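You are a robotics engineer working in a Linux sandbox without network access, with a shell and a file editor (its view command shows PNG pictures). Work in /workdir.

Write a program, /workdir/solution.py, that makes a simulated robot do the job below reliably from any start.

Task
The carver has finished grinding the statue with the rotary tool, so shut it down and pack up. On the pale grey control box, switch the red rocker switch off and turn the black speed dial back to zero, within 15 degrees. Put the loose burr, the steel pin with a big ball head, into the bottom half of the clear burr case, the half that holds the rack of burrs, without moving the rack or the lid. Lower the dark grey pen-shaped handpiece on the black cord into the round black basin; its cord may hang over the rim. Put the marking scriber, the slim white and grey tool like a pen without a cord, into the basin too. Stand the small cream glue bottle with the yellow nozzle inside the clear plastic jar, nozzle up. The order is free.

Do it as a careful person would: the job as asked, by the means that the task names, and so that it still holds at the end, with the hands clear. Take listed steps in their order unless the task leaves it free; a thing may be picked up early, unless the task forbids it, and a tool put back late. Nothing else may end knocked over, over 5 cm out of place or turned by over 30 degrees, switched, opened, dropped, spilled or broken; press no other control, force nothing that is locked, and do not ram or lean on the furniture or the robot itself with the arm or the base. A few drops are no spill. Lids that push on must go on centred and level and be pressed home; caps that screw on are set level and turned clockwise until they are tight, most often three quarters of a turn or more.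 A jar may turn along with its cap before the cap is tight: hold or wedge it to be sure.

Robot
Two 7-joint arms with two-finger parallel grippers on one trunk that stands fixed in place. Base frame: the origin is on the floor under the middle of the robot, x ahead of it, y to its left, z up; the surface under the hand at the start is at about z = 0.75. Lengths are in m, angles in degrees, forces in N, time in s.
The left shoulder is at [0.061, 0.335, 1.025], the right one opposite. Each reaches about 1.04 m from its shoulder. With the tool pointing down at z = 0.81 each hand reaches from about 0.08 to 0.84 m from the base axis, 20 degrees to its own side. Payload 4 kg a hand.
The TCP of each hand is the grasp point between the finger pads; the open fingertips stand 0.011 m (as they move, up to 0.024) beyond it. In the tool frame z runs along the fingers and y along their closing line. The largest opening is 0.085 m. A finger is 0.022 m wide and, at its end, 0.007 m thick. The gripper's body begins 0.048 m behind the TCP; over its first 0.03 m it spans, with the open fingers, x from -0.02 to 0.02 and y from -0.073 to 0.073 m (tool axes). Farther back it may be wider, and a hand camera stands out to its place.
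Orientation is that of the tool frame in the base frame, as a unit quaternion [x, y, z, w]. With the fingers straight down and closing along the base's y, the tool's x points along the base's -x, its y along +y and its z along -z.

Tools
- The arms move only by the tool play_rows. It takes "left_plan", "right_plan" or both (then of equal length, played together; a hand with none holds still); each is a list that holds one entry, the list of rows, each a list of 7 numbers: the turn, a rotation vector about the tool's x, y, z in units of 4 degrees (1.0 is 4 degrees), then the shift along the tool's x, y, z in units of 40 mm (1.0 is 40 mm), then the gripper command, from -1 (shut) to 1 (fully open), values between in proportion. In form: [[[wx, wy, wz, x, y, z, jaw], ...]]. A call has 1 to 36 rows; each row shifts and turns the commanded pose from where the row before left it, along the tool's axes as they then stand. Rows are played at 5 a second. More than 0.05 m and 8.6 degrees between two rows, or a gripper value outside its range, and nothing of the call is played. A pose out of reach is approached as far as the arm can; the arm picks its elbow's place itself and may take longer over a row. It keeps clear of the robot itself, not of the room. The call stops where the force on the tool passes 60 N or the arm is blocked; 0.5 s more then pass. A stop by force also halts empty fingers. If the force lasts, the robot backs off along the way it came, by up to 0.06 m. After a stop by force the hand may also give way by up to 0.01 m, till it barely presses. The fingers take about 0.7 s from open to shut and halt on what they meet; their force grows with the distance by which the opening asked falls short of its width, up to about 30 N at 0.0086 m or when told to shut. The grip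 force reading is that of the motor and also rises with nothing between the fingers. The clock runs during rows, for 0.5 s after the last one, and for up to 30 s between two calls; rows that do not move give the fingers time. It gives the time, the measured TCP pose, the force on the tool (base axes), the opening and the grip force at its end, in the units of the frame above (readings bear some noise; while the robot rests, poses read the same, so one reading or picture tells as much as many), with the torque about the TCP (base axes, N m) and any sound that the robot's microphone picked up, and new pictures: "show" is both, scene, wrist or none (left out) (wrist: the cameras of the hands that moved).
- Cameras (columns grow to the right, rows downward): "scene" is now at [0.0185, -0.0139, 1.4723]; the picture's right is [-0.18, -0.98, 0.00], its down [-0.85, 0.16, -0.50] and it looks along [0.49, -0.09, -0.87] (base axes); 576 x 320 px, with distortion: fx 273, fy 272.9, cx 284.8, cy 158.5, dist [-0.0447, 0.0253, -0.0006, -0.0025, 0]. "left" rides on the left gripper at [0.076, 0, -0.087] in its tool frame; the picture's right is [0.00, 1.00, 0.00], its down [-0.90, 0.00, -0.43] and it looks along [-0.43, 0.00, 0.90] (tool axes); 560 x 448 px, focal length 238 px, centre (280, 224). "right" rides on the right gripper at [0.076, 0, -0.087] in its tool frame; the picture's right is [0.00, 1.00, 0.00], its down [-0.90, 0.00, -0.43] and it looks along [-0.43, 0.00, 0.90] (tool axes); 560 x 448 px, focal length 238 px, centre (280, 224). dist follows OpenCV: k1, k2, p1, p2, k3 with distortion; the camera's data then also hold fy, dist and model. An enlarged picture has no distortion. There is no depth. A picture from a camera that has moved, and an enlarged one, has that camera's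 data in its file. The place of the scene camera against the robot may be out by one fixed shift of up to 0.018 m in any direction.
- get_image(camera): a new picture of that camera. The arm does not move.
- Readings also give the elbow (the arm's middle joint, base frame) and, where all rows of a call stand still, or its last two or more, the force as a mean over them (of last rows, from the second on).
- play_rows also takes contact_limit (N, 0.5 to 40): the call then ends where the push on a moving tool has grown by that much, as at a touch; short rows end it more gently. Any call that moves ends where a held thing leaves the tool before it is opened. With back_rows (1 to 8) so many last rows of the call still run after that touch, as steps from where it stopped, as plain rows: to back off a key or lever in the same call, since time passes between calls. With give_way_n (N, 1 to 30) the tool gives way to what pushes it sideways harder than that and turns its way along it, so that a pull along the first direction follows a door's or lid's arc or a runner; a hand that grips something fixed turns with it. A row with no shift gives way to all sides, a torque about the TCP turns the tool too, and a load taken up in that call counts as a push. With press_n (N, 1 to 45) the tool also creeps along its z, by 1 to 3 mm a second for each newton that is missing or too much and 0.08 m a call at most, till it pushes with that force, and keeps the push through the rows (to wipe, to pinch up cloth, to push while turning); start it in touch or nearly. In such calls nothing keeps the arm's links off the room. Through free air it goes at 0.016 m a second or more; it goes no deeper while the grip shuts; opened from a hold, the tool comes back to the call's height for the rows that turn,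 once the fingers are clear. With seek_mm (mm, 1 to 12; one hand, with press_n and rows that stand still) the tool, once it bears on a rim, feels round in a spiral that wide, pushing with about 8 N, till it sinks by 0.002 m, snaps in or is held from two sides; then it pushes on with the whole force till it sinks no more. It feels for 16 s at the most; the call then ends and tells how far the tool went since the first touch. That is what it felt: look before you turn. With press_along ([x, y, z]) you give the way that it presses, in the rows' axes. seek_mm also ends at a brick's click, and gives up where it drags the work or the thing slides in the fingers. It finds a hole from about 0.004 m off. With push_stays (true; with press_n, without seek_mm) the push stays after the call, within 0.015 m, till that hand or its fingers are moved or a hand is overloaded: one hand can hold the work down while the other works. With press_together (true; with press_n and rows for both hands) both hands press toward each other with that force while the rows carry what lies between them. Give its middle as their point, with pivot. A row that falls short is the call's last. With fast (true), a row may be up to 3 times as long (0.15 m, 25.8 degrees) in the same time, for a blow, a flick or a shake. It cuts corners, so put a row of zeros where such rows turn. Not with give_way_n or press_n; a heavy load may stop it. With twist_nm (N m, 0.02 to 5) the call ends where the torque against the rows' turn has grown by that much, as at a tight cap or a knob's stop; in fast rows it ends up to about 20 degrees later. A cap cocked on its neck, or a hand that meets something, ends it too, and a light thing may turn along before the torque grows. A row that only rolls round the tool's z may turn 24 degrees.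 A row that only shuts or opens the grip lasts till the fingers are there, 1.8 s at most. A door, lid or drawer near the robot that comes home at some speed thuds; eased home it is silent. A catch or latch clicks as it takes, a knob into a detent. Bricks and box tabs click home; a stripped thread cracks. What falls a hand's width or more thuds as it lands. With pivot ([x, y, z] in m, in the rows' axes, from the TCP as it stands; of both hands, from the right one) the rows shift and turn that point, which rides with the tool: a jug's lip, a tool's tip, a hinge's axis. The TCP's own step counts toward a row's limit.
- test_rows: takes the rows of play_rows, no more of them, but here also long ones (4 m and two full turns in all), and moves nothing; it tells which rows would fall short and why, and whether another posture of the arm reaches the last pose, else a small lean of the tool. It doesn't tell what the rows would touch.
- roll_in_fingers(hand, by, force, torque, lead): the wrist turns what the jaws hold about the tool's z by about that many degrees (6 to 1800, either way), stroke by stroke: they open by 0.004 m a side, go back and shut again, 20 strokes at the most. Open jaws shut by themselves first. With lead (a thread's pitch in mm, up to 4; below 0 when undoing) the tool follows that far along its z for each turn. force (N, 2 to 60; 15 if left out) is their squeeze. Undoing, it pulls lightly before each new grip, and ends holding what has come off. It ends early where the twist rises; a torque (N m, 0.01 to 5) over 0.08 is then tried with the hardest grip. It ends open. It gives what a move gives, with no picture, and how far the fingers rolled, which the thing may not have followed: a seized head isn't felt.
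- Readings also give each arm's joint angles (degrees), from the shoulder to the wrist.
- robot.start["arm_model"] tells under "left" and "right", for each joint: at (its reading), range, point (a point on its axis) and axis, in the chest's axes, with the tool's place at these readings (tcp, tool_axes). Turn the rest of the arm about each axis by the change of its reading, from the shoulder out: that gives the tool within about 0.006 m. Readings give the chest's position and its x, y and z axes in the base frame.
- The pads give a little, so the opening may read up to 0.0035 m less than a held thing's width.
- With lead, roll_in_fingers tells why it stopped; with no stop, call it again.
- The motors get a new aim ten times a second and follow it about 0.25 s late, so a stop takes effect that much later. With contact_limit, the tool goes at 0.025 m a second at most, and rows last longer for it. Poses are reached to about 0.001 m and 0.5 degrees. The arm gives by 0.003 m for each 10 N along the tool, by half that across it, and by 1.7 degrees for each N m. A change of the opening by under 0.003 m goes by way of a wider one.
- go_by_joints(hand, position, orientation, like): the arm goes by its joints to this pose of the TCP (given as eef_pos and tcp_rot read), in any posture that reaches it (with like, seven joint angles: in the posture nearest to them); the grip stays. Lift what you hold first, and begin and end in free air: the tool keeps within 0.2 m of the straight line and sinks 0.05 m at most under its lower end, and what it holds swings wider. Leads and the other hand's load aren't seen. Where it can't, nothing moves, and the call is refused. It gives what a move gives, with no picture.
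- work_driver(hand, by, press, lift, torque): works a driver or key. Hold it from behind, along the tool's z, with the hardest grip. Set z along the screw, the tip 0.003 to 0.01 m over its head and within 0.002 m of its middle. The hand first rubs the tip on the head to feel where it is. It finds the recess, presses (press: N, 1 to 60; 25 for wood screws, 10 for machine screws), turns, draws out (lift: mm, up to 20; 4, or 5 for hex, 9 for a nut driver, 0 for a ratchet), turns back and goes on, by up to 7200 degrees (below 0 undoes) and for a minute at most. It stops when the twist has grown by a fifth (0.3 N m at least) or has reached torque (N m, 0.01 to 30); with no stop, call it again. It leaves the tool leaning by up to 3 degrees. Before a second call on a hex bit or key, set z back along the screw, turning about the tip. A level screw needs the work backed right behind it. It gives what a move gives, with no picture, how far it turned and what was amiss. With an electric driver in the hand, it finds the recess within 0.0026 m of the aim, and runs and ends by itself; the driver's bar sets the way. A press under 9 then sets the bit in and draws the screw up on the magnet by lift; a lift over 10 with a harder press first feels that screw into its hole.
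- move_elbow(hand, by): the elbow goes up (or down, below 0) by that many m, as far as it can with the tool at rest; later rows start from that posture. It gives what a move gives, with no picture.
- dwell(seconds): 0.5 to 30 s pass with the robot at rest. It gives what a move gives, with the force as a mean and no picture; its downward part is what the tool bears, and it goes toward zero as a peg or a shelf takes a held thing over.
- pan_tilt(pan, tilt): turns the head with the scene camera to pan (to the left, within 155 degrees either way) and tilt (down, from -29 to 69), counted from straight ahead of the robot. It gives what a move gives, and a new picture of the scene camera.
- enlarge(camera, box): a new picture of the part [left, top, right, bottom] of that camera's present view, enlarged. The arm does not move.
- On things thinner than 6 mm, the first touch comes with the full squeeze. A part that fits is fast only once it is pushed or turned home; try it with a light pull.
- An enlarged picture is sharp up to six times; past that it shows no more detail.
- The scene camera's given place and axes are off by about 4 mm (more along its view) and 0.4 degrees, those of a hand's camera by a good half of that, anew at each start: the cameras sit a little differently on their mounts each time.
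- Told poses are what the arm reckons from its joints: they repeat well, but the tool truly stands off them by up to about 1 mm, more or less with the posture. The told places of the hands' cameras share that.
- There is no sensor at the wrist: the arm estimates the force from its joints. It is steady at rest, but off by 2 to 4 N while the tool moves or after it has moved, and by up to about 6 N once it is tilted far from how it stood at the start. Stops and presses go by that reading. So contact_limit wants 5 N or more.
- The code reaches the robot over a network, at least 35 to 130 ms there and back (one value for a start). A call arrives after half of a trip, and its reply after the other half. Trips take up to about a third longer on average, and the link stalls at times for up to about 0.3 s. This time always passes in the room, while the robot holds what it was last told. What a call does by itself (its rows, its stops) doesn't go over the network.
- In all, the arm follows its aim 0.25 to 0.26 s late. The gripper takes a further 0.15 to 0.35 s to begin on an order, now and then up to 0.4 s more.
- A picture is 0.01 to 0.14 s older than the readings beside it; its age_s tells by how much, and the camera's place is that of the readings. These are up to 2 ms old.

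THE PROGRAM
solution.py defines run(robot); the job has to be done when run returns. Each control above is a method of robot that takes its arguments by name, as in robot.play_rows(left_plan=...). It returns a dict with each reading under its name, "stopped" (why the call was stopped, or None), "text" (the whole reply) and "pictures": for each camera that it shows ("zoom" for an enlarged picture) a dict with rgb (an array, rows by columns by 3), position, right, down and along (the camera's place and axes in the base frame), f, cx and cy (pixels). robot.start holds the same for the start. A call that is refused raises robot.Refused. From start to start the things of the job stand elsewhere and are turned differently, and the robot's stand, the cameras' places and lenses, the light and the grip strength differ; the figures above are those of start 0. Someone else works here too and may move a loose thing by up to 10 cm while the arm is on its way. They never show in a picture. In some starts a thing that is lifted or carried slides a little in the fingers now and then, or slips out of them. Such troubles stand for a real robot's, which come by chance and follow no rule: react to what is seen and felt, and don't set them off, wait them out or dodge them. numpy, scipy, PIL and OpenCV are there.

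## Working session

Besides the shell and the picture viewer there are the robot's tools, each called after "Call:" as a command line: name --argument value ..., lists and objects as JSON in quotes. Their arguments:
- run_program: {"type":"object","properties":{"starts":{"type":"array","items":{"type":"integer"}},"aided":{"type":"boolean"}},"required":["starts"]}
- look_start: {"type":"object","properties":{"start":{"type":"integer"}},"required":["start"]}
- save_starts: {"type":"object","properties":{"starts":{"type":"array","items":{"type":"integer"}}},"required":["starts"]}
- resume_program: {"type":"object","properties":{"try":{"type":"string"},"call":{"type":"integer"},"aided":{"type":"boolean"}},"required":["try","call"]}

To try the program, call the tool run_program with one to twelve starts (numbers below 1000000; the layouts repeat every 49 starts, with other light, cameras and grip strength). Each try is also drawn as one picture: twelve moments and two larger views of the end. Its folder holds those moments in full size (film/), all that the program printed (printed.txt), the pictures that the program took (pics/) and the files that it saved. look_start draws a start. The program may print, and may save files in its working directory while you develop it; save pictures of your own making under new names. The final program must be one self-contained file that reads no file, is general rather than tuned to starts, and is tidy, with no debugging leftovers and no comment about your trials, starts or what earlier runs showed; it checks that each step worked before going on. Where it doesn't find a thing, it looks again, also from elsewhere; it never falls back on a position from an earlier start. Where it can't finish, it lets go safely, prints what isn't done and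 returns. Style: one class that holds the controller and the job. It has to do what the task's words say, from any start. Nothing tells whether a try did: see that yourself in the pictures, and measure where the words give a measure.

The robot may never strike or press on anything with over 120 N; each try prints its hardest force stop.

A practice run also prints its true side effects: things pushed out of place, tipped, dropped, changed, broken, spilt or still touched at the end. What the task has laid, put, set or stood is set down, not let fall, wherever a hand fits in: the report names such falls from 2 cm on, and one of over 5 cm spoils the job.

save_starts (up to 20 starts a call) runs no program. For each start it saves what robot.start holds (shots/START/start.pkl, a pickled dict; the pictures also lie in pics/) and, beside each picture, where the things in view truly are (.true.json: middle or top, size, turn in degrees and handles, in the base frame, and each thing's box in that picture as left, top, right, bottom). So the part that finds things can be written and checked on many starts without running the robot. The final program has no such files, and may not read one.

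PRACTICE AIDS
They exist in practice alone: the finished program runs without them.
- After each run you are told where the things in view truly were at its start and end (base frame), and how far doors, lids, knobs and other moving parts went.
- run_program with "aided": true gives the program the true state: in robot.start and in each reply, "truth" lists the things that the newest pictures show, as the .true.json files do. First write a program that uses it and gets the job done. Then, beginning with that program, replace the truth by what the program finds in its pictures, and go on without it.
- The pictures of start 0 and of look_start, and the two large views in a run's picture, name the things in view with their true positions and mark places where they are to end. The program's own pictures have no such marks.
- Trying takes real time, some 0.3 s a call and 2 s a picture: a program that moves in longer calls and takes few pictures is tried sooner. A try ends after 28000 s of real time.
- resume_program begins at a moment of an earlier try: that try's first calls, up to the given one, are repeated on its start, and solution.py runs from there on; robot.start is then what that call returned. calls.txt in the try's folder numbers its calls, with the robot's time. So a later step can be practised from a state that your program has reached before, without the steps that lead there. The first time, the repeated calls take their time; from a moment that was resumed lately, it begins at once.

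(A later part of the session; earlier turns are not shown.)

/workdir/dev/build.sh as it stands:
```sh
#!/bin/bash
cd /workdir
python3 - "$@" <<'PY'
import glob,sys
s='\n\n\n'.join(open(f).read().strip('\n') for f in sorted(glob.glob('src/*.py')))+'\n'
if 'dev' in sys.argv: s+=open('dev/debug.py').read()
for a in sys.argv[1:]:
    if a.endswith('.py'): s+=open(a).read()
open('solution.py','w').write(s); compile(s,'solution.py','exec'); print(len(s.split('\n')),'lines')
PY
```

Call:
run_program --starts '[136,140,142,148,150,156,158,163,165,170,172,164]'

```text
start 136: the program ran to its end; ended at 78 s after 48 calls; force stops 0; side effects: none; picture: runs/033_start136/film.png
truly, at the start (base frame, m): power switch middle [0.739, -0.266, 0.842], turned to 14.0 degrees (shut -14.0, open 14.0); speed dial middle [0.799, -0.3, 0.853], turned to 150.0 degrees (shut 0.0, open 270.0); round burr middle [0.386, -0.34, 0.753], turned -90.0 degrees; burr case top [0.29, -0.234, 0.754], turned 110.0 degrees; rotary handpiece middle [0.676, 0.281, 0.763], turned 126.0 degrees; black rubber basin top [0.34, 0.04, 0.754], turned -90.0 degrees; marking scriber middle [0.506, 0.263, 0.759], turned 98.0 degrees; glue bottle middle [0.295, 0.219, 0.799], turned 179.0 degrees; plastic jar top [0.4, 0.32, 0.753], turned -90.0 degrees; plastic jar middle [0.4, 0.32, 0.797], turned -90.0 degrees; black rubber basin middle [0.34, 0.04, 0.786], turned -90.0 degrees; whetstone soaking trough middle [0.56, -0.625, 0.777], turned 0.0 degrees; drum burr middle [0.315, -0.278, 0.781], turned 110.0 degrees; large whetstone middle [0.58, -0.53, 0.764], turned -10.0 degrees; collet ring middle [0.676, 0.281, 0.763], turned to -0.0 degrees (shut 0.0, open 60.0)
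truly, at the end (base frame, m): power switch middle [0.736, -0.269, 0.842], turned to -14.0 degrees (shut -14.0, open 14.0); speed dial middle [0.8, -0.299, 0.853], turned to 0.0 degrees (shut 0.0, open 270.0); burr case top [0.29, -0.234, 0.754], turned 110.0 degrees; rotary handpiece middle [0.676, 0.281, 0.763], turned 126.0 degrees; black rubber basin top [0.34, 0.04, 0.754], turned -90.0 degrees; marking scriber middle [0.506, 0.263, 0.759], turned 98.0 degrees; glue bottle middle [0.295, 0.219, 0.799], turned 179.0 degrees; plastic jar top [0.4, 0.32, 0.753], turned -90.0 degrees; direction switch middle [0.739, -0.321, 0.845], slid to 0.0 (shut 0.0, open 0.016); motor control box middle [0.781, -0.3, 0.794], turned -86.0 degrees; handpiece rest middle [0.56, -0.3, 0.765], turned -90.0 degrees; white charging cable middle [0.822, -0.107, 0.752]; pale stick offcut middle [0.686, -0.058, 0.756], turned -68.0 degrees; handpiece cord middle [0.607, -0.08, 0.753]; motor control box cord middle [0.92, -0.453, 0.758]; plastic jar middle [0.4, 0.32, 0.797], turned -90.0 degrees
truly, parts that move: power switch turns from -14 (shut) to 14 (open) degrees: 14 at the start, -14 to 14 on the way, -14 at the end; speed dial turns from 0 (shut) to 270 (open) degrees: 150 at the start, 0 to 150 on the way, 0 at the end; collet ring turns from 0 (shut) to 60 (open) degrees: -0 at the start, -0 to -0 on the way, -0 at the end; direction switch slides from 0 (shut) to 16 (open) mm: 0 at the start, 0 to 0 on the way, 0 at the end; burr case lid turns from 0 (shut) to 180 (open) degrees: 180 at the start, 180 to 180 on the way, 180 at the end
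lit before True off True presses 1 zero True

start 140: the program ran to its end; ended at 78 s after 48 calls; force stops 0; side effects: none; picture: runs/033_start140/film.png
truly, at the start (base frame, m): power switch middle [0.739, -0.266, 0.842], turned to 14.0 degrees (shut -14.0, open 14.0); speed dial middle [0.799, -0.3, 0.853], turned to 150.0 degrees (shut 0.0, open 270.0); round burr middle [0.386, -0.34, 0.753], turned -90.0 degrees; burr case top [0.295, -0.194, 0.754], turned -99.0 degrees; rotary handpiece middle [0.676, 0.281, 0.763], turned 126.0 degrees; black rubber basin top [0.34, 0.04, 0.754], turned -90.0 degrees; marking scriber middle [0.506, 0.263, 0.759], turned 98.0 degrees; glue bottle middle [0.293, 0.322, 0.799], turned -148.0 degrees; black rubber basin middle [0.34, 0.04, 0.786], turned -90.0 degrees; plastic jar middle [0.4, 0.32, 0.797], turned -90.0 degrees; collet ring middle [0.676, 0.281, 0.763], turned to -0.0 degrees (shut 0.0, open 60.0); whetstone soaking trough middle [0.56, -0.625, 0.777], turned 0.0 degrees; handpiece cord middle [0.609, -0.079, 0.753]; large whetstone middle [0.58, -0.53, 0.764], turned -10.0 degrees; drum burr middle [0.294, -0.144, 0.781], turned -99.0 degrees; ball burr middle [0.292, -0.15, 0.778], turned -99.0 degrees
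truly, at the end (base frame, m): power switch middle [0.737, -0.266, 0.842], turned to -14.0 degrees (shut -14.0, open 14.0); speed dial middle [0.798, -0.3, 0.853], turned to 0.0 degrees (shut 0.0, open 270.0); burr case top [0.295, -0.194, 0.754], turned -99.0 degrees; rotary handpiece middle [0.676, 0.281, 0.763], turned 126.0 degrees; black rubber basin top [0.34, 0.04, 0.754], turned -90.0 degrees; marking scriber middle [0.506, 0.263, 0.759], turned 98.0 degrees; glue bottle middle [0.293, 0.322, 0.799], turned -148.0 degrees; plastic jar top [0.4, 0.32, 0.753], turned -90.0 degrees; direction switch middle [0.735, -0.318, 0.845], slid to 0.0 (shut 0.0, open 0.016); motor control box middle [0.779, -0.3, 0.794], turned -90.0 degrees; handpiece rest middle [0.56, -0.3, 0.765], turned -90.0 degrees; white charging cable middle [0.822, -0.107, 0.752]; pale stick offcut middle [0.686, -0.058, 0.756], turned -68.0 degrees; handpiece cord middle [0.609, -0.079, 0.753]; motor control box cord middle [0.918, -0.455, 0.758]; plastic jar middle [0.4, 0.32, 0.797], turned -90.0 degrees
truly, parts that move: power switch turns from -14 (shut) to 14 (open) degrees: 14 at the start, -14 to 14 on the way, -14 at the end; speed dial turns from 0 (shut) to 270 (open) degrees: 150 at the start, 0 to 150.3 on the way, 0 at the end; collet ring turns from 0 (shut) to 60 (open) degrees: -0 at the start, -0 to -0 on the way, -0 at the end; direction switch slides from 0 (shut) to 16 (open) mm: 0 at the start, 0 to 0 on the way, 0 at the end
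lit before True off True presses 1 zero True

start 142: the program ran to its end; ended at 75 s after 48 calls; force stops 0; side effects: none; picture: runs/033_start142/film.png
truly, at the start (base frame, m): power switch middle [0.739, -0.266, 0.842], turned to 14.0 degrees (shut -14.0, open 14.0); speed dial middle [0.799, -0.3, 0.853], turned to 150.0 degrees (shut 0.0, open 270.0); round burr middle [0.386, -0.34, 0.753], turned -90.0 degrees; burr case top [0.384, -0.164, 0.754], turned -46.0 degrees; rotary handpiece middle [0.676, 0.281, 0.763], turned 126.0 degrees; black rubber basin top [0.34, 0.04, 0.754], turned -90.0 degrees; marking scriber middle [0.506, 0.263, 0.759], turned 98.0 degrees; glue bottle middle [0.291, 0.325, 0.799], turned 3.0 degrees; plastic jar top [0.4, 0.32, 0.753], turned -90.0 degrees; plastic jar middle [0.4, 0.32, 0.797], turned -90.0 degrees; black rubber basin middle [0.34, 0.04, 0.786], turned -90.0 degrees; whetstone soaking trough middle [0.56, -0.625, 0.777], turned 0.0 degrees; large whetstone middle [0.58, -0.53, 0.764], turned -10.0 degrees; collet ring middle [0.676, 0.281, 0.763], turned to -0.0 degrees (shut 0.0, open 60.0)
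truly, at the end (base frame, m): power switch middle [0.737, -0.266, 0.842], turned to -14.0 degrees (shut -14.0, open 14.0); speed dial middle [0.799, -0.3, 0.853], turned to -0.0 degrees (shut 0.0, open 270.0); round burr middle [0.386, -0.34, 0.753], turned -90.0 degrees; burr case top [0.384, -0.164, 0.754], turned -46.0 degrees; rotary handpiece middle [0.676, 0.281, 0.763], turned 126.0 degrees; black rubber basin top [0.34, 0.04, 0.754], turned -90.0 degrees; marking scriber middle [0.506, 0.263, 0.759], turned 98.0 degrees; glue bottle middle [0.291, 0.325, 0.799], turned 3.0 degrees; plastic jar top [0.4, 0.32, 0.753], turned -90.0 degrees; direction switch middle [0.736, -0.318, 0.845], slid to 0.0 (shut 0.0, open 0.016); motor control box middle [0.78, -0.3, 0.794], turned -90.0 degrees; handpiece rest middle [0.56, -0.3, 0.765], turned -90.0 degrees; white charging cable middle [0.822, -0.107, 0.752]; pale stick offcut middle [0.686, -0.058, 0.756], turned -68.0 degrees; handpiece cord middle [0.609, -0.079, 0.753]; motor control box cord middle [0.918, -0.455, 0.758]
truly, parts that move: power switch turns from -14 (shut) to 14 (open) degrees: 14 at the start, -14 to 14 on the way, -14 at the end; speed dial turns from 0 (shut) to 270 (open) degrees: 150 at the start, -0 to 150 on the way, -0 at the end; collet ring turns from 0 (shut) to 60 (open) degrees: -0 at the start, -0 to -0 on the way, -0 at the end; direction switch slides from 0 (shut) to 16 (open) mm: 0 at the start, 0 to 0 on the way, 0 at the end
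lit before True off True presses 1 zero True

start 148: the program ran to its end; ended at 78 s after 48 calls; force stops 0; side effects: none; picture: runs/033_start148/film.png
truly, at the start (base frame, m): power switch middle [0.739, -0.266, 0.842], turned to 14.0 degrees (shut -14.0, open 14.0); speed dial middle [0.799, -0.3, 0.853], turned to 150.0 degrees (shut 0.0, open 270.0); round burr middle [0.386, -0.34, 0.753], turned -90.0 degrees; burr case top [0.265, -0.246, 0.754], turned -66.0 degrees; rotary handpiece middle [0.676, 0.281, 0.763], turned 126.0 degrees; black rubber basin top [0.34, 0.04, 0.754], turned -90.0 degrees; marking scriber middle [0.506, 0.263, 0.759], turned 98.0 degrees; glue bottle middle [0.23, 0.259, 0.799], turned -180.0 degrees; plastic jar top [0.4, 0.32, 0.753], turned -90.0 degrees; plastic jar middle [0.4, 0.32, 0.797], turned -90.0 degrees; black rubber basin middle [0.34, 0.04, 0.786], turned -90.0 degrees; whetstone soaking trough middle [0.56, -0.625, 0.777], turned 0.0 degrees; needle burr middle [0.277, -0.294, 0.781], turned -67.0 degrees; ball burr middle [0.274, -0.289, 0.779], turned -67.0 degrees; large whetstone middle [0.58, -0.53, 0.764], turned -10.0 degrees; drum burr middle [0.271, -0.284, 0.776], turned -67.0 degrees
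truly, at the end (base frame, m): power switch middle [0.737, -0.266, 0.842], turned to -14.0 degrees (shut -14.0, open 14.0); speed dial middle [0.799, -0.3, 0.853], turned to 1.4 degrees (shut 0.0, open 270.0); burr case top [0.265, -0.246, 0.754], turned -66.0 degrees; rotary handpiece middle [0.676, 0.281, 0.763], turned 126.0 degrees; black rubber basin top [0.34, 0.04, 0.754], turned -90.0 degrees; marking scriber middle [0.506, 0.263, 0.759], turned 98.0 degrees; glue bottle middle [0.23, 0.259, 0.799], turned -180.0 degrees; plastic jar top [0.4, 0.32, 0.753], turned -90.0 degrees; direction switch middle [0.736, -0.318, 0.845], slid to 0.0 (shut 0.0, open 0.016); motor control box middle [0.78, -0.3, 0.794], turned -90.0 degrees; handpiece rest middle [0.56, -0.3, 0.765], turned -90.0 degrees; white charging cable middle [0.822, -0.107, 0.752]; pale stick offcut middle [0.686, -0.058, 0.756], turned -68.0 degrees; handpiece cord middle [0.609, -0.079, 0.753]; motor control box cord middle [0.918, -0.455, 0.758]; plastic jar middle [0.4, 0.32, 0.797], turned -90.0 degrees
truly, parts that move: power switch turns from -14 (shut) to 14 (open) degrees: 14 at the start, -14 to 14 on the way, -14 at the end; speed dial turns from 0 (shut) to 270 (open) degrees: 150 at the start, 1.4 to 150 on the way, 1.4 at the end; direction switch slides from 0 (shut) to 16 (open) mm: 0 at the start, 0 to 0 on the way, 0 at the end
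lit before True off True presses 1 zero True

start 150: the program ran to its end; ended at 76 s after 48 calls; force stops 0; side effects: none; picture: runs/033_start150/film.png
truly, at the start (base frame, m): speed dial middle [0.849, -0.3, 0.853], turned to 150.0 degrees (shut 0.0, open 270.0); round burr middle [0.436, -0.34, 0.753], turned -90.0 degrees; burr case top [0.402, -0.208, 0.754], turned -76.0 degrees; rotary handpiece middle [0.726, 0.281, 0.763], turned 126.0 degrees; black rubber basin top [0.39, 0.04, 0.754], turned -90.0 degrees; marking scriber middle [0.556, 0.263, 0.759], turned 98.0 degrees; glue bottle middle [0.278, 0.303, 0.799], turned -50.0 degrees; plastic jar top [0.45, 0.32, 0.753], turned -90.0 degrees; whetstone soaking trough middle [0.61, -0.625, 0.777], turned 0.0 degrees; plastic jar middle [0.45, 0.32, 0.797], turned -90.0 degrees; large whetstone middle [0.63, -0.53, 0.764], turned -10.0 degrees; black rubber basin middle [0.39, 0.04, 0.786], turned -90.0 degrees
truly, at the end (base frame, m): power switch middle [0.787, -0.266, 0.842], turned to -14.0 degrees (shut -14.0, open 14.0); speed dial middle [0.849, -0.3, 0.853], turned to 0.0 degrees (shut 0.0, open 270.0); burr case top [0.402, -0.208, 0.754], turned -76.0 degrees; rotary handpiece middle [0.726, 0.281, 0.763], turned 126.0 degrees; black rubber basin top [0.39, 0.04, 0.754], turned -90.0 degrees; marking scriber middle [0.556, 0.263, 0.759], turned 98.0 degrees; glue bottle middle [0.278, 0.303, 0.799], turned -50.0 degrees; plastic jar top [0.45, 0.32, 0.753], turned -90.0 degrees; direction switch middle [0.786, -0.318, 0.845], slid to 0.0 (shut 0.0, open 0.016); motor control box middle [0.83, -0.3, 0.794], turned -90.0 degrees; handpiece rest middle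 [0.61, -0.3, 0.765], turned -90.0 degrees; white charging cable middle [0.872, -0.107, 0.752]; pale stick offcut middle [0.736, -0.058, 0.756], turned -68.0 degrees; handpiece cord middle [0.659, -0.079, 0.753]; motor control box cord middle [0.968, -0.455, 0.758]; plastic jar middle [0.45, 0.32, 0.797], turned -90.0 degrees
truly, parts that move: speed dial turns from 0 (shut) to 270 (open) degrees: 150 at the start, -0 to 150.1 on the way, 0 at the end; direction switch slides from 0 (shut) to 16 (open) mm: 0 at the start, 0 to 0 on the way, 0 at the end; power switch turns from -14 (shut) to 14 (open) degrees: 14 at the start, -14 to 14 on the way, -14 at the end
lit before True off True presses 1 zero True

start 156: the program ran to its end; ended at 78 s after 48 calls; force stops 0; side effects: none; picture: runs/033_start156/film.png
truly, at the start (base frame, m): power switch middle [0.789, -0.266, 0.842], turned to 14.0 degrees (shut -14.0, open 14.0); speed dial middle [0.849, -0.3, 0.853], turned to 150.0 degrees (shut 0.0, open 270.0); round burr middle [0.436, -0.34, 0.753], turned -90.0 degrees; burr case top [0.304, -0.189, 0.754], turned 129.0 degrees; rotary handpiece middle [0.726, 0.281, 0.763], turned 126.0 degrees; black rubber basin top [0.39, 0.04, 0.754], turned -90.0 degrees; marking scriber middle [0.556, 0.263, 0.759], turned 98.0 degrees; glue bottle middle [0.383, 0.236, 0.799], turned 78.0 degrees; plastic jar top [0.45, 0.32, 0.753], turned -90.0 degrees; plastic jar middle [0.45, 0.32, 0.797], turned -90.0 degrees; drum burr middle [0.342, -0.222, 0.781], turned 129.0 degrees; cone burr middle [0.331, -0.208, 0.781], turned 129.0 degrees; ball burr middle [0.339, -0.217, 0.778], turned 129.0 degrees; drum burr middle [0.325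, -0.198, 0.777], turned 129.0 degrees; flame burr middle [0.328, -0.203, 0.777], turned 129.0 degrees; needle burr middle [0.335, -0.212, 0.778], turned 129.0 degrees
truly, at the end (base frame, m): power switch middle [0.786, -0.269, 0.842], turned to -14.0 degrees (shut -14.0, open 14.0); speed dial middle [0.849, -0.301, 0.853], turned to 0.1 degrees (shut 0.0, open 270.0); burr case top [0.304, -0.189, 0.754], turned 129.0 degrees; rotary handpiece middle [0.726, 0.281, 0.763], turned 126.0 degrees; black rubber basin top [0.39, 0.04, 0.754], turned -90.0 degrees; marking scriber middle [0.556, 0.263, 0.759], turned 98.0 degrees; glue bottle middle [0.383, 0.236, 0.799], turned 78.0 degrees; plastic jar top [0.45, 0.32, 0.753], turned -90.0 degrees; direction switch middle [0.786, -0.321, 0.845], slid to 0.0 (shut 0.0, open 0.016); motor control box middle [0.83, -0.302, 0.794], turned -88.0 degrees; handpiece rest middle [0.61, -0.3, 0.765], turned -90.0 degrees; white charging cable middle [0.872, -0.107, 0.752]; pale stick offcut middle [0.736, -0.058, 0.756], turned -68.0 degrees; handpiece cord middle [0.657, -0.08, 0.753]; motor control box cord middle [0.969, -0.455, 0.758]; plastic jar middle [0.45, 0.32, 0.797], turned -90.0 degrees
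truly, parts that move: power switch turns from -14 (shut) to 14 (open) degrees: 14 at the start, -14 to 14 on the way, -14 at the end; speed dial turns from 0 (shut) to 270 (open) degrees: 150 at the start, -0 to 150.3 on the way, 0.1 at the end; direction switch slides from 0 (shut) to 16 (open) mm: 0 at the start, 0 to 0 on the way, 0 at the end
lit before True off True presses 1 zero True

start 158: the program ran to its end; ended at 75 s after 48 calls; force stops 0; side effects: none; picture: runs/033_start158/film.png
truly, at the start (base frame, m): power switch middle [0.739, -0.266, 0.842], turned to 14.0 degrees (shut -14.0, open 14.0); speed dial middle [0.799, -0.3, 0.853], turned to 150.0 degrees (shut 0.0, open 270.0); round burr middle [0.386, -0.34, 0.753], turned -90.0 degrees; burr case top [0.314, -0.202, 0.754], turned 123.0 degrees; rotary handpiece middle [0.676, 0.281, 0.763], turned 126.0 degrees; black rubber basin top [0.34, 0.04, 0.754], turned -90.0 degrees; marking scriber middle [0.506, 0.263, 0.759], turned 98.0 degrees; glue bottle middle [0.361, 0.459, 0.799], turned -155.0 degrees; plastic jar top [0.4, 0.32, 0.753], turned -90.0 degrees; plastic jar middle [0.4, 0.32, 0.797], turned -90.0 degrees; black rubber basin middle [0.34, 0.04, 0.786], turned -90.0 degrees; whetstone soaking trough middle [0.56, -0.625, 0.777], turned 0.0 degrees; large whetstone middle [0.58, -0.53, 0.764], turned -10.0 degrees; collet ring middle [0.676, 0.281, 0.763], turned to -0.0 degrees (shut 0.0, open 60.0); drum burr middle [0.348, -0.238, 0.781], turned 123.0 degrees; cone burr middle [0.339, -0.224, 0.781], turned 123.0 degrees
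truly, at the end (base frame, m): power switch middle [0.737, -0.266, 0.842], turned to -14.0 degrees (shut -14.0, open 14.0); speed dial middle [0.799, -0.3, 0.853], turned to 1.1 degrees (shut 0.0, open 270.0); burr case top [0.314, -0.202, 0.754], turned 123.0 degrees; rotary handpiece middle [0.676, 0.281, 0.763], turned 126.0 degrees; black rubber basin top [0.34, 0.04, 0.754], turned -90.0 degrees; marking scriber middle [0.506, 0.263, 0.759], turned 98.0 degrees; glue bottle middle [0.361, 0.459, 0.799], turned -155.0 degrees; plastic jar top [0.4, 0.32, 0.753], turned -90.0 degrees; direction switch middle [0.736, -0.318, 0.845], slid to 0.0 (shut 0.0, open 0.016); motor control box middle [0.78, -0.3, 0.794], turned -90.0 degrees; handpiece rest middle [0.56, -0.3, 0.765], turned -90.0 degrees; white charging cable middle [0.822, -0.107, 0.752]; pale stick offcut middle [0.686, -0.058, 0.756], turned -68.0 degrees; handpiece cord middle [0.609, -0.079, 0.753]; motor control box cord middle [0.918, -0.455, 0.758]; plastic jar middle [0.4, 0.32, 0.797], turned -90.0 degrees
truly, parts that move: power switch turns from -14 (shut) to 14 (open) degrees: 14 at the start, -14 to 14 on the way, -14 at the end; speed dial turns from 0 (shut) to 270 (open) degrees: 150 at the start, 1.1 to 150.1 on the way, 1.1 at the end; collet ring turns from 0 (shut) to 60 (open) degrees: -0 at the start, -0 to -0 on the way, -0 at the end; direction switch slides from 0 (shut) to 16 (open) mm: 0 at the start, 0 to 0 on the way, 0 at the end
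lit before True off True presses 1 zero True

start 163: the program ran to its end; ended at 83 s after 49 calls; force stops 0; side effects: none; picture: runs/033_start163/film.png
truly, at the start (base frame, m): power switch middle [0.739, -0.216, 0.842], turned to 14.0 degrees (shut -14.0, open 14.0); speed dial middle [0.799, -0.25, 0.853], turned to 150.0 degrees (shut 0.0, open 270.0); round burr middle [0.386, -0.29, 0.753], turned -90.0 degrees; burr case top [0.273, -0.222, 0.754], turned 146.0 degrees; rotary handpiece middle [0.677, 0.331, 0.763], turned 126.0 degrees; black rubber basin top [0.34, 0.09, 0.754], turned -90.0 degrees; marking scriber middle [0.506, 0.313, 0.759], turned 98.0 degrees; glue bottle middle [0.387, 0.262, 0.799], turned -3.0 degrees; plastic jar top [0.4, 0.37, 0.753], turned -90.0 degrees; whetstone soaking trough middle [0.56, -0.575, 0.777], turned 0.0 degrees; plastic jar middle [0.4, 0.37, 0.797], turned -90.0 degrees; large whetstone middle [0.58, -0.48, 0.764], turned -10.0 degrees; black rubber basin middle [0.34, 0.09, 0.786], turned -90.0 degrees; collet ring middle [0.676, 0.331, 0.763], turned to -0.0 degrees (shut 0.0, open 60.0)
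truly, at the end (base frame, m): power switch middle [0.737, -0.216, 0.842], turned to -14.0 degrees (shut -14.0, open 14.0); speed dial middle [0.799, -0.25, 0.853], turned to 1.8 degrees (shut 0.0, open 270.0); burr case top [0.273, -0.222, 0.754], turned 146.0 degrees; rotary handpiece middle [0.677, 0.331, 0.763], turned 126.0 degrees; black rubber basin top [0.34, 0.09, 0.754], turned -90.0 degrees; marking scriber middle [0.506, 0.313, 0.759], turned 98.0 degrees; glue bottle middle [0.387, 0.262, 0.799], turned -3.0 degrees; plastic jar top [0.4, 0.37, 0.753], turned -90.0 degrees; direction switch middle [0.736, -0.268, 0.845], slid to 0.0 (shut 0.0, open 0.016); motor control box middle [0.78, -0.25, 0.794], turned -90.0 degrees; handpiece rest middle [0.56, -0.25, 0.765], turned -90.0 degrees; white charging cable middle [0.822, -0.057, 0.752]; plastic jar middle [0.4, 0.37, 0.797], turned -90.0 degrees; pale stick offcut middle [0.686, -0.008, 0.756], turned -68.0 degrees; handpiece cord middle [0.609, -0.029, 0.753]; motor control box cord middle [0.918, -0.405, 0.758]
truly, parts that move: power switch turns from -14 (shut) to 14 (open) degrees: 14 at the start, -14 to 14 on the way, -14 at the end; speed dial turns from 0 (shut) to 270 (open) degrees: 150 at the start, 1.8 to 150.4 on the way, 1.8 at the end; collet ring turns from 0 (shut) to 60 (open) degrees: -0 at the start, -0 to -0 on the way, -0 at the end; direction switch slides from 0 (shut) to 16 (open) mm: 0 at the start, 0 to 0 on the way, 0 at the end
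lit before True off True presses 1 zero True

start 165: the program ran to its end; ended at 76 s after 48 calls; force stops 0; side effects: none; picture: runs/033_start165/film.png
truly, at the start (base frame, m): power switch middle [0.789, -0.266, 0.842], turned to 14.0 degrees (shut -14.0, open 14.0); speed dial middle [0.849, -0.3, 0.853], turned to 150.0 degrees (shut 0.0, open 270.0); round burr middle [0.436, -0.34, 0.753], turned -90.0 degrees; burr case top [0.342, -0.284, 0.754], turned -95.0 degrees; rotary handpiece middle [0.726, 0.281, 0.763], turned 126.0 degrees; black rubber basin top [0.39, 0.04, 0.754], turned -90.0 degrees; marking scriber middle [0.556, 0.263, 0.759], turned 98.0 degrees; glue bottle middle [0.438, 0.447, 0.799], turned 164.0 degrees; plastic jar top [0.45, 0.32, 0.753], turned -90.0 degrees; whetstone soaking trough middle [0.61, -0.625, 0.777], turned 0.0 degrees; plastic jar middle [0.45, 0.32, 0.797], turned -90.0 degrees; black rubber basin middle [0.39, 0.04, 0.786], turned -90.0 degrees; large whetstone middle [0.63, -0.53, 0.764], turned -10.0 degrees; needle burr middle [0.329, -0.332, 0.781], turned -95.0 degrees; ball burr middle [0.329, -0.327, 0.779], turned -95.0 degrees; flame burr middle [0.331, -0.315, 0.781], turned -95.0 degrees
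truly, at the end (base frame, m): power switch middle [0.787, -0.266, 0.842], turned to -14.0 degrees (shut -14.0, open 14.0); speed dial middle [0.849, -0.299, 0.853], turned to 0.7 degrees (shut 0.0, open 270.0); round burr middle [0.436, -0.34, 0.753], turned -90.0 degrees; burr case top [0.342, -0.284, 0.754], turned -95.0 degrees; rotary handpiece middle [0.726, 0.281, 0.763], turned 126.0 degrees; black rubber basin top [0.39, 0.04, 0.754], turned -90.0 degrees; marking scriber middle [0.556, 0.263, 0.759], turned 98.0 degrees; glue bottle middle [0.438, 0.447, 0.799], turned 164.0 degrees; plastic jar top [0.45, 0.32, 0.753], turned -90.0 degrees; direction switch middle [0.787, -0.318, 0.845], slid to -0.0 (shut 0.0, open 0.016); motor control box middle [0.83, -0.299, 0.794], turned -89.0 degrees; handpiece rest middle [0.61, -0.3, 0.765], turned -90.0 degrees; white charging cable middle [0.872, -0.107, 0.752]; pale stick offcut middle [0.736, -0.058, 0.756], turned -68.0 degrees; handpiece cord middle [0.658, -0.079, 0.753]; motor control box cord middle [0.968, -0.454, 0.758]
truly, parts that move: power switch turns from -14 (shut) to 14 (open) degrees: 14 at the start, -14 to 14 on the way, -14 at the end; speed dial turns from 0 (shut) to 270 (open) degrees: 150 at the start, 0.7 to 150 on the way, 0.7 at the end; direction switch slides from 0 (shut) to 16 (open) mm: 0 at the start, 0 to 0 on the way, -0 at the end
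lit before True off True presses 1 zero True

start 170: the program ran to its end; ended at 74 s after 48 calls; force stops 0; side effects: none; picture: runs/033_start170/film.png
truly, at the start (base frame, m): power switch middle [0.789, -0.266, 0.842], turned to 14.0 degrees (shut -14.0, open 14.0); speed dial middle [0.849, -0.3, 0.853], turned to 150.0 degrees (shut 0.0, open 270.0); round burr middle [0.436, -0.34, 0.753], turned -90.0 degrees; burr case top [0.389, -0.246, 0.754], turned -165.0 degrees; rotary handpiece middle [0.726, 0.281, 0.763], turned 126.0 degrees; black rubber basin top [0.39, 0.04, 0.754], turned -90.0 degrees; marking scriber middle [0.556, 0.263, 0.759], turned 98.0 degrees; glue bottle middle [0.357, 0.332, 0.799], turned 101.0 degrees; plastic jar top [0.45, 0.32, 0.753], turned -90.0 degrees; drum burr middle [0.435, -0.225, 0.781], turned -165.0 degrees; cone burr middle [0.418, -0.23, 0.781], turned -165.0 degrees; drum burr middle [0.379, -0.24, 0.781], turned -165.0 degrees; ball burr middle [0.429, -0.226, 0.778], turned -165.0 degrees; drum burr middle [0.406, -0.231, 0.777], turned -165.0 degrees; ball burr middle [0.4, -0.232, 0.776], turned -165.0 degrees; flame burr middle [0.412, -0.23, 0.777], turned -165.0 degrees
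truly, at the end (base frame, m): power switch middle [0.787, -0.266, 0.842], turned to -14.0 degrees (shut -14.0, open 14.0); speed dial middle [0.849, -0.3, 0.853], turned to 1.2 degrees (shut 0.0, open 270.0); round burr middle [0.436, -0.34, 0.753], turned -90.0 degrees; burr case top [0.389, -0.246, 0.754], turned -165.0 degrees; rotary handpiece middle [0.726, 0.281, 0.763], turned 126.0 degrees; black rubber basin top [0.39, 0.04, 0.754], turned -90.0 degrees; marking scriber middle [0.556, 0.263, 0.759], turned 98.0 degrees; glue bottle middle [0.357, 0.332, 0.799], turned 101.0 degrees; plastic jar top [0.45, 0.32, 0.753], turned -90.0 degrees; direction switch middle [0.786, -0.318, 0.845], slid to 0.0 (shut 0.0, open 0.016); motor control box middle [0.83, -0.3, 0.794], turned -90.0 degrees; handpiece rest middle [0.61, -0.3, 0.765], turned -90.0 degrees; white charging cable middle [0.872, -0.107, 0.752]; pale stick offcut middle [0.736, -0.058, 0.756], turned -68.0 degrees; handpiece cord middle [0.659, -0.079, 0.753]; motor control box cord middle [0.968, -0.455, 0.758]
truly, parts that move: power switch turns from -14 (shut) to 14 (open) degrees: 14 at the start, -14 to 14 on the way, -14 at the end; speed dial turns from 0 (shut) to 270 (open) degrees: 150 at the start, 1.2 to 150 on the way, 1.2 at the end; direction switch slides from 0 (shut) to 16 (open) mm: 0 at the start, 0 to 0 on the way, 0 at the end
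lit before True off True presses 1 zero True

start 172: the program ran to its end; ended at 78 s after 48 calls; force stops 0; side effects: none; picture: runs/033_start172/film.png
truly, at the start (base frame, m): power switch middle [0.739, -0.266, 0.842], turned to 14.0 degrees (shut -14.0, open 14.0); speed dial middle [0.799, -0.3, 0.853], turned to 150.0 degrees (shut 0.0, open 270.0); round burr middle [0.386, -0.34, 0.753], turned -87.0 degrees; burr case top [0.27, -0.255, 0.754], turned 26.0 degrees; rotary handpiece middle [0.676, 0.281, 0.763], turned 126.0 degrees; black rubber basin top [0.34, 0.04, 0.754], turned -90.0 degrees; marking scriber middle [0.506, 0.263, 0.759], turned 98.0 degrees; glue bottle middle [0.265, 0.309, 0.799], turned 172.0 degrees; plastic jar top [0.4, 0.32, 0.753], turned -90.0 degrees; plastic jar middle [0.4, 0.32, 0.797], turned -90.0 degrees; black rubber basin middle [0.34, 0.04, 0.786], turned -90.0 degrees; whetstone soaking trough middle [0.56, -0.625, 0.777], turned 0.0 degrees; burr case lid middle [0.304, -0.325, 0.753], turned to 180.0 degrees (shut 0.0, open 180.0); large whetstone middle [0.58, -0.53, 0.764], turned -10.0 degrees; drum burr middle [0.23, -0.284, 0.781], turned 26.0 degrees; ball burr middle [0.235, -0.283, 0.778], turned 26.0 degrees
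truly, at the end (base frame, m): power switch middle [0.738, -0.266, 0.842], turned to -14.0 degrees (shut -14.0, open 14.0); speed dial middle [0.799, -0.3, 0.853], turned to 1.6 degrees (shut 0.0, open 270.0); burr case top [0.27, -0.255, 0.754], turned 26.0 degrees; rotary handpiece middle [0.676, 0.281, 0.763], turned 126.0 degrees; black rubber basin top [0.34, 0.04, 0.754], turned -90.0 degrees; marking scriber middle [0.506, 0.263, 0.759], turned 98.0 degrees; glue bottle middle [0.265, 0.309, 0.799], turned 172.0 degrees; plastic jar top [0.4, 0.32, 0.753], turned -90.0 degrees; direction switch middle [0.736, -0.318, 0.845], slid to 0.0 (shut 0.0, open 0.016); motor control box middle [0.78, -0.3, 0.794], turned -90.0 degrees; handpiece rest middle [0.56, -0.3, 0.765], turned -90.0 degrees; white charging cable middle [0.822, -0.107, 0.752]; pale stick offcut middle [0.686, -0.058, 0.756], turned -68.0 degrees; handpiece cord middle [0.609, -0.079, 0.753]; motor control box cord middle [0.918, -0.455, 0.758]; plastic jar middle [0.4, 0.32, 0.797], turned -90.0 degrees
truly, parts that move: power switch turns from -14 (shut) to 14 (open) degrees: 14 at the start, -14 to 14 on the way, -14 at the end; speed dial turns from 0 (shut) to 270 (open) degrees: 150 at the start, 1.2 to 150 on the way, 1.6 at the end; burr case lid turns from 0 (shut) to 180 (open) degrees: 180 at the start, 180 to 180 on the way, 180 at the end; direction switch slides from 0 (shut) to 16 (open) mm: 0 at the start, 0 to 0 on the way, 0 at the end
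lit before True off True presses 1 zero True

start 164: the program ran to its end; ended at 76 s after 48 calls; force stops 0; side effects: none; picture: runs/033_start164/film.png
truly, at the start (base frame, m): power switch middle [0.739, -0.316, 0.842], turned to 14.0 degrees (shut -14.0, open 14.0); speed dial middle [0.799, -0.35, 0.853], turned to 150.0 degrees (shut 0.0, open 270.0); round burr middle [0.386, -0.39, 0.753], turned -90.0 degrees; burr case top [0.261, -0.223, 0.754], turned 99.0 degrees; rotary handpiece middle [0.676, 0.231, 0.763], turned 126.0 degrees; black rubber basin top [0.34, -0.01, 0.754], turned -90.0 degrees; marking scriber middle [0.506, 0.213, 0.759], turned 98.0 degrees; glue bottle middle [0.197, 0.198, 0.799], turned 174.0 degrees; plastic jar top [0.4, 0.27, 0.753], turned -90.0 degrees; whetstone soaking trough middle [0.56, -0.675, 0.777], turned 0.0 degrees; plastic jar middle [0.4, 0.27, 0.797], turned -90.0 degrees; large whetstone middle [0.58, -0.58, 0.764], turned -10.0 degrees; black rubber basin middle [0.34, -0.01, 0.786], turned -90.0 degrees; collet ring middle [0.676, 0.231, 0.763], turned to -0.0 degrees (shut 0.0, open 60.0)
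truly, at the end (base frame, m): power switch middle [0.737, -0.316, 0.842], turned to -14.0 degrees (shut -14.0, open 14.0); speed dial middle [0.8, -0.347, 0.853], turned to 1.3 degrees (shut 0.0, open 270.0); burr case top [0.261, -0.223, 0.754], turned 99.0 degrees; rotary handpiece middle [0.676, 0.231, 0.763], turned 126.0 degrees; black rubber basin top [0.34, -0.01, 0.754], turned -90.0 degrees; marking scriber middle [0.506, 0.213, 0.759], turned 98.0 degrees; glue bottle middle [0.197, 0.198, 0.799], turned 174.0 degrees; plastic jar top [0.4, 0.27, 0.753], turned -90.0 degrees; direction switch middle [0.738, -0.368, 0.845], slid to 0.0 (shut 0.0, open 0.016); motor control box middle [0.781, -0.348, 0.794], turned -88.0 degrees; handpiece rest middle [0.56, -0.35, 0.765], turned -90.0 degrees; white charging cable middle [0.822, -0.157, 0.752]; pale stick offcut middle [0.686, -0.108, 0.756], turned -68.0 degrees; handpiece cord middle [0.608, -0.129, 0.753]; motor control box cord middle [0.919, -0.504, 0.758]; large whetstone middle [0.58, -0.58, 0.764], turned -10.0 degrees
truly, parts that move: power switch turns from -14 (shut) to 14 (open) degrees: 14 at the start, -14 to 14 on the way, -14 at the end; speed dial turns from 0 (shut) to 270 (open) degrees: 150 at the start, 0.9 to 150 on the way, 1.3 at the end; collet ring turns from 0 (shut) to 60 (open) degrees: -0 at the start, -0 to -0 on the way, -0 at the end; direction switch slides from 0 (shut) to 16 (open) mm: 0 at the start, 0 to 0 on the way, 0 at the end
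lit before True off True presses 1 zero True
```

```bash
cd /workdir; dev/build.sh; cp solution.py sol_034.py; awk 'length>120' solution.py; tail -4 solution.py
```

```text
1310 lines


def run(robot):
    PackUp(robot).run()
```

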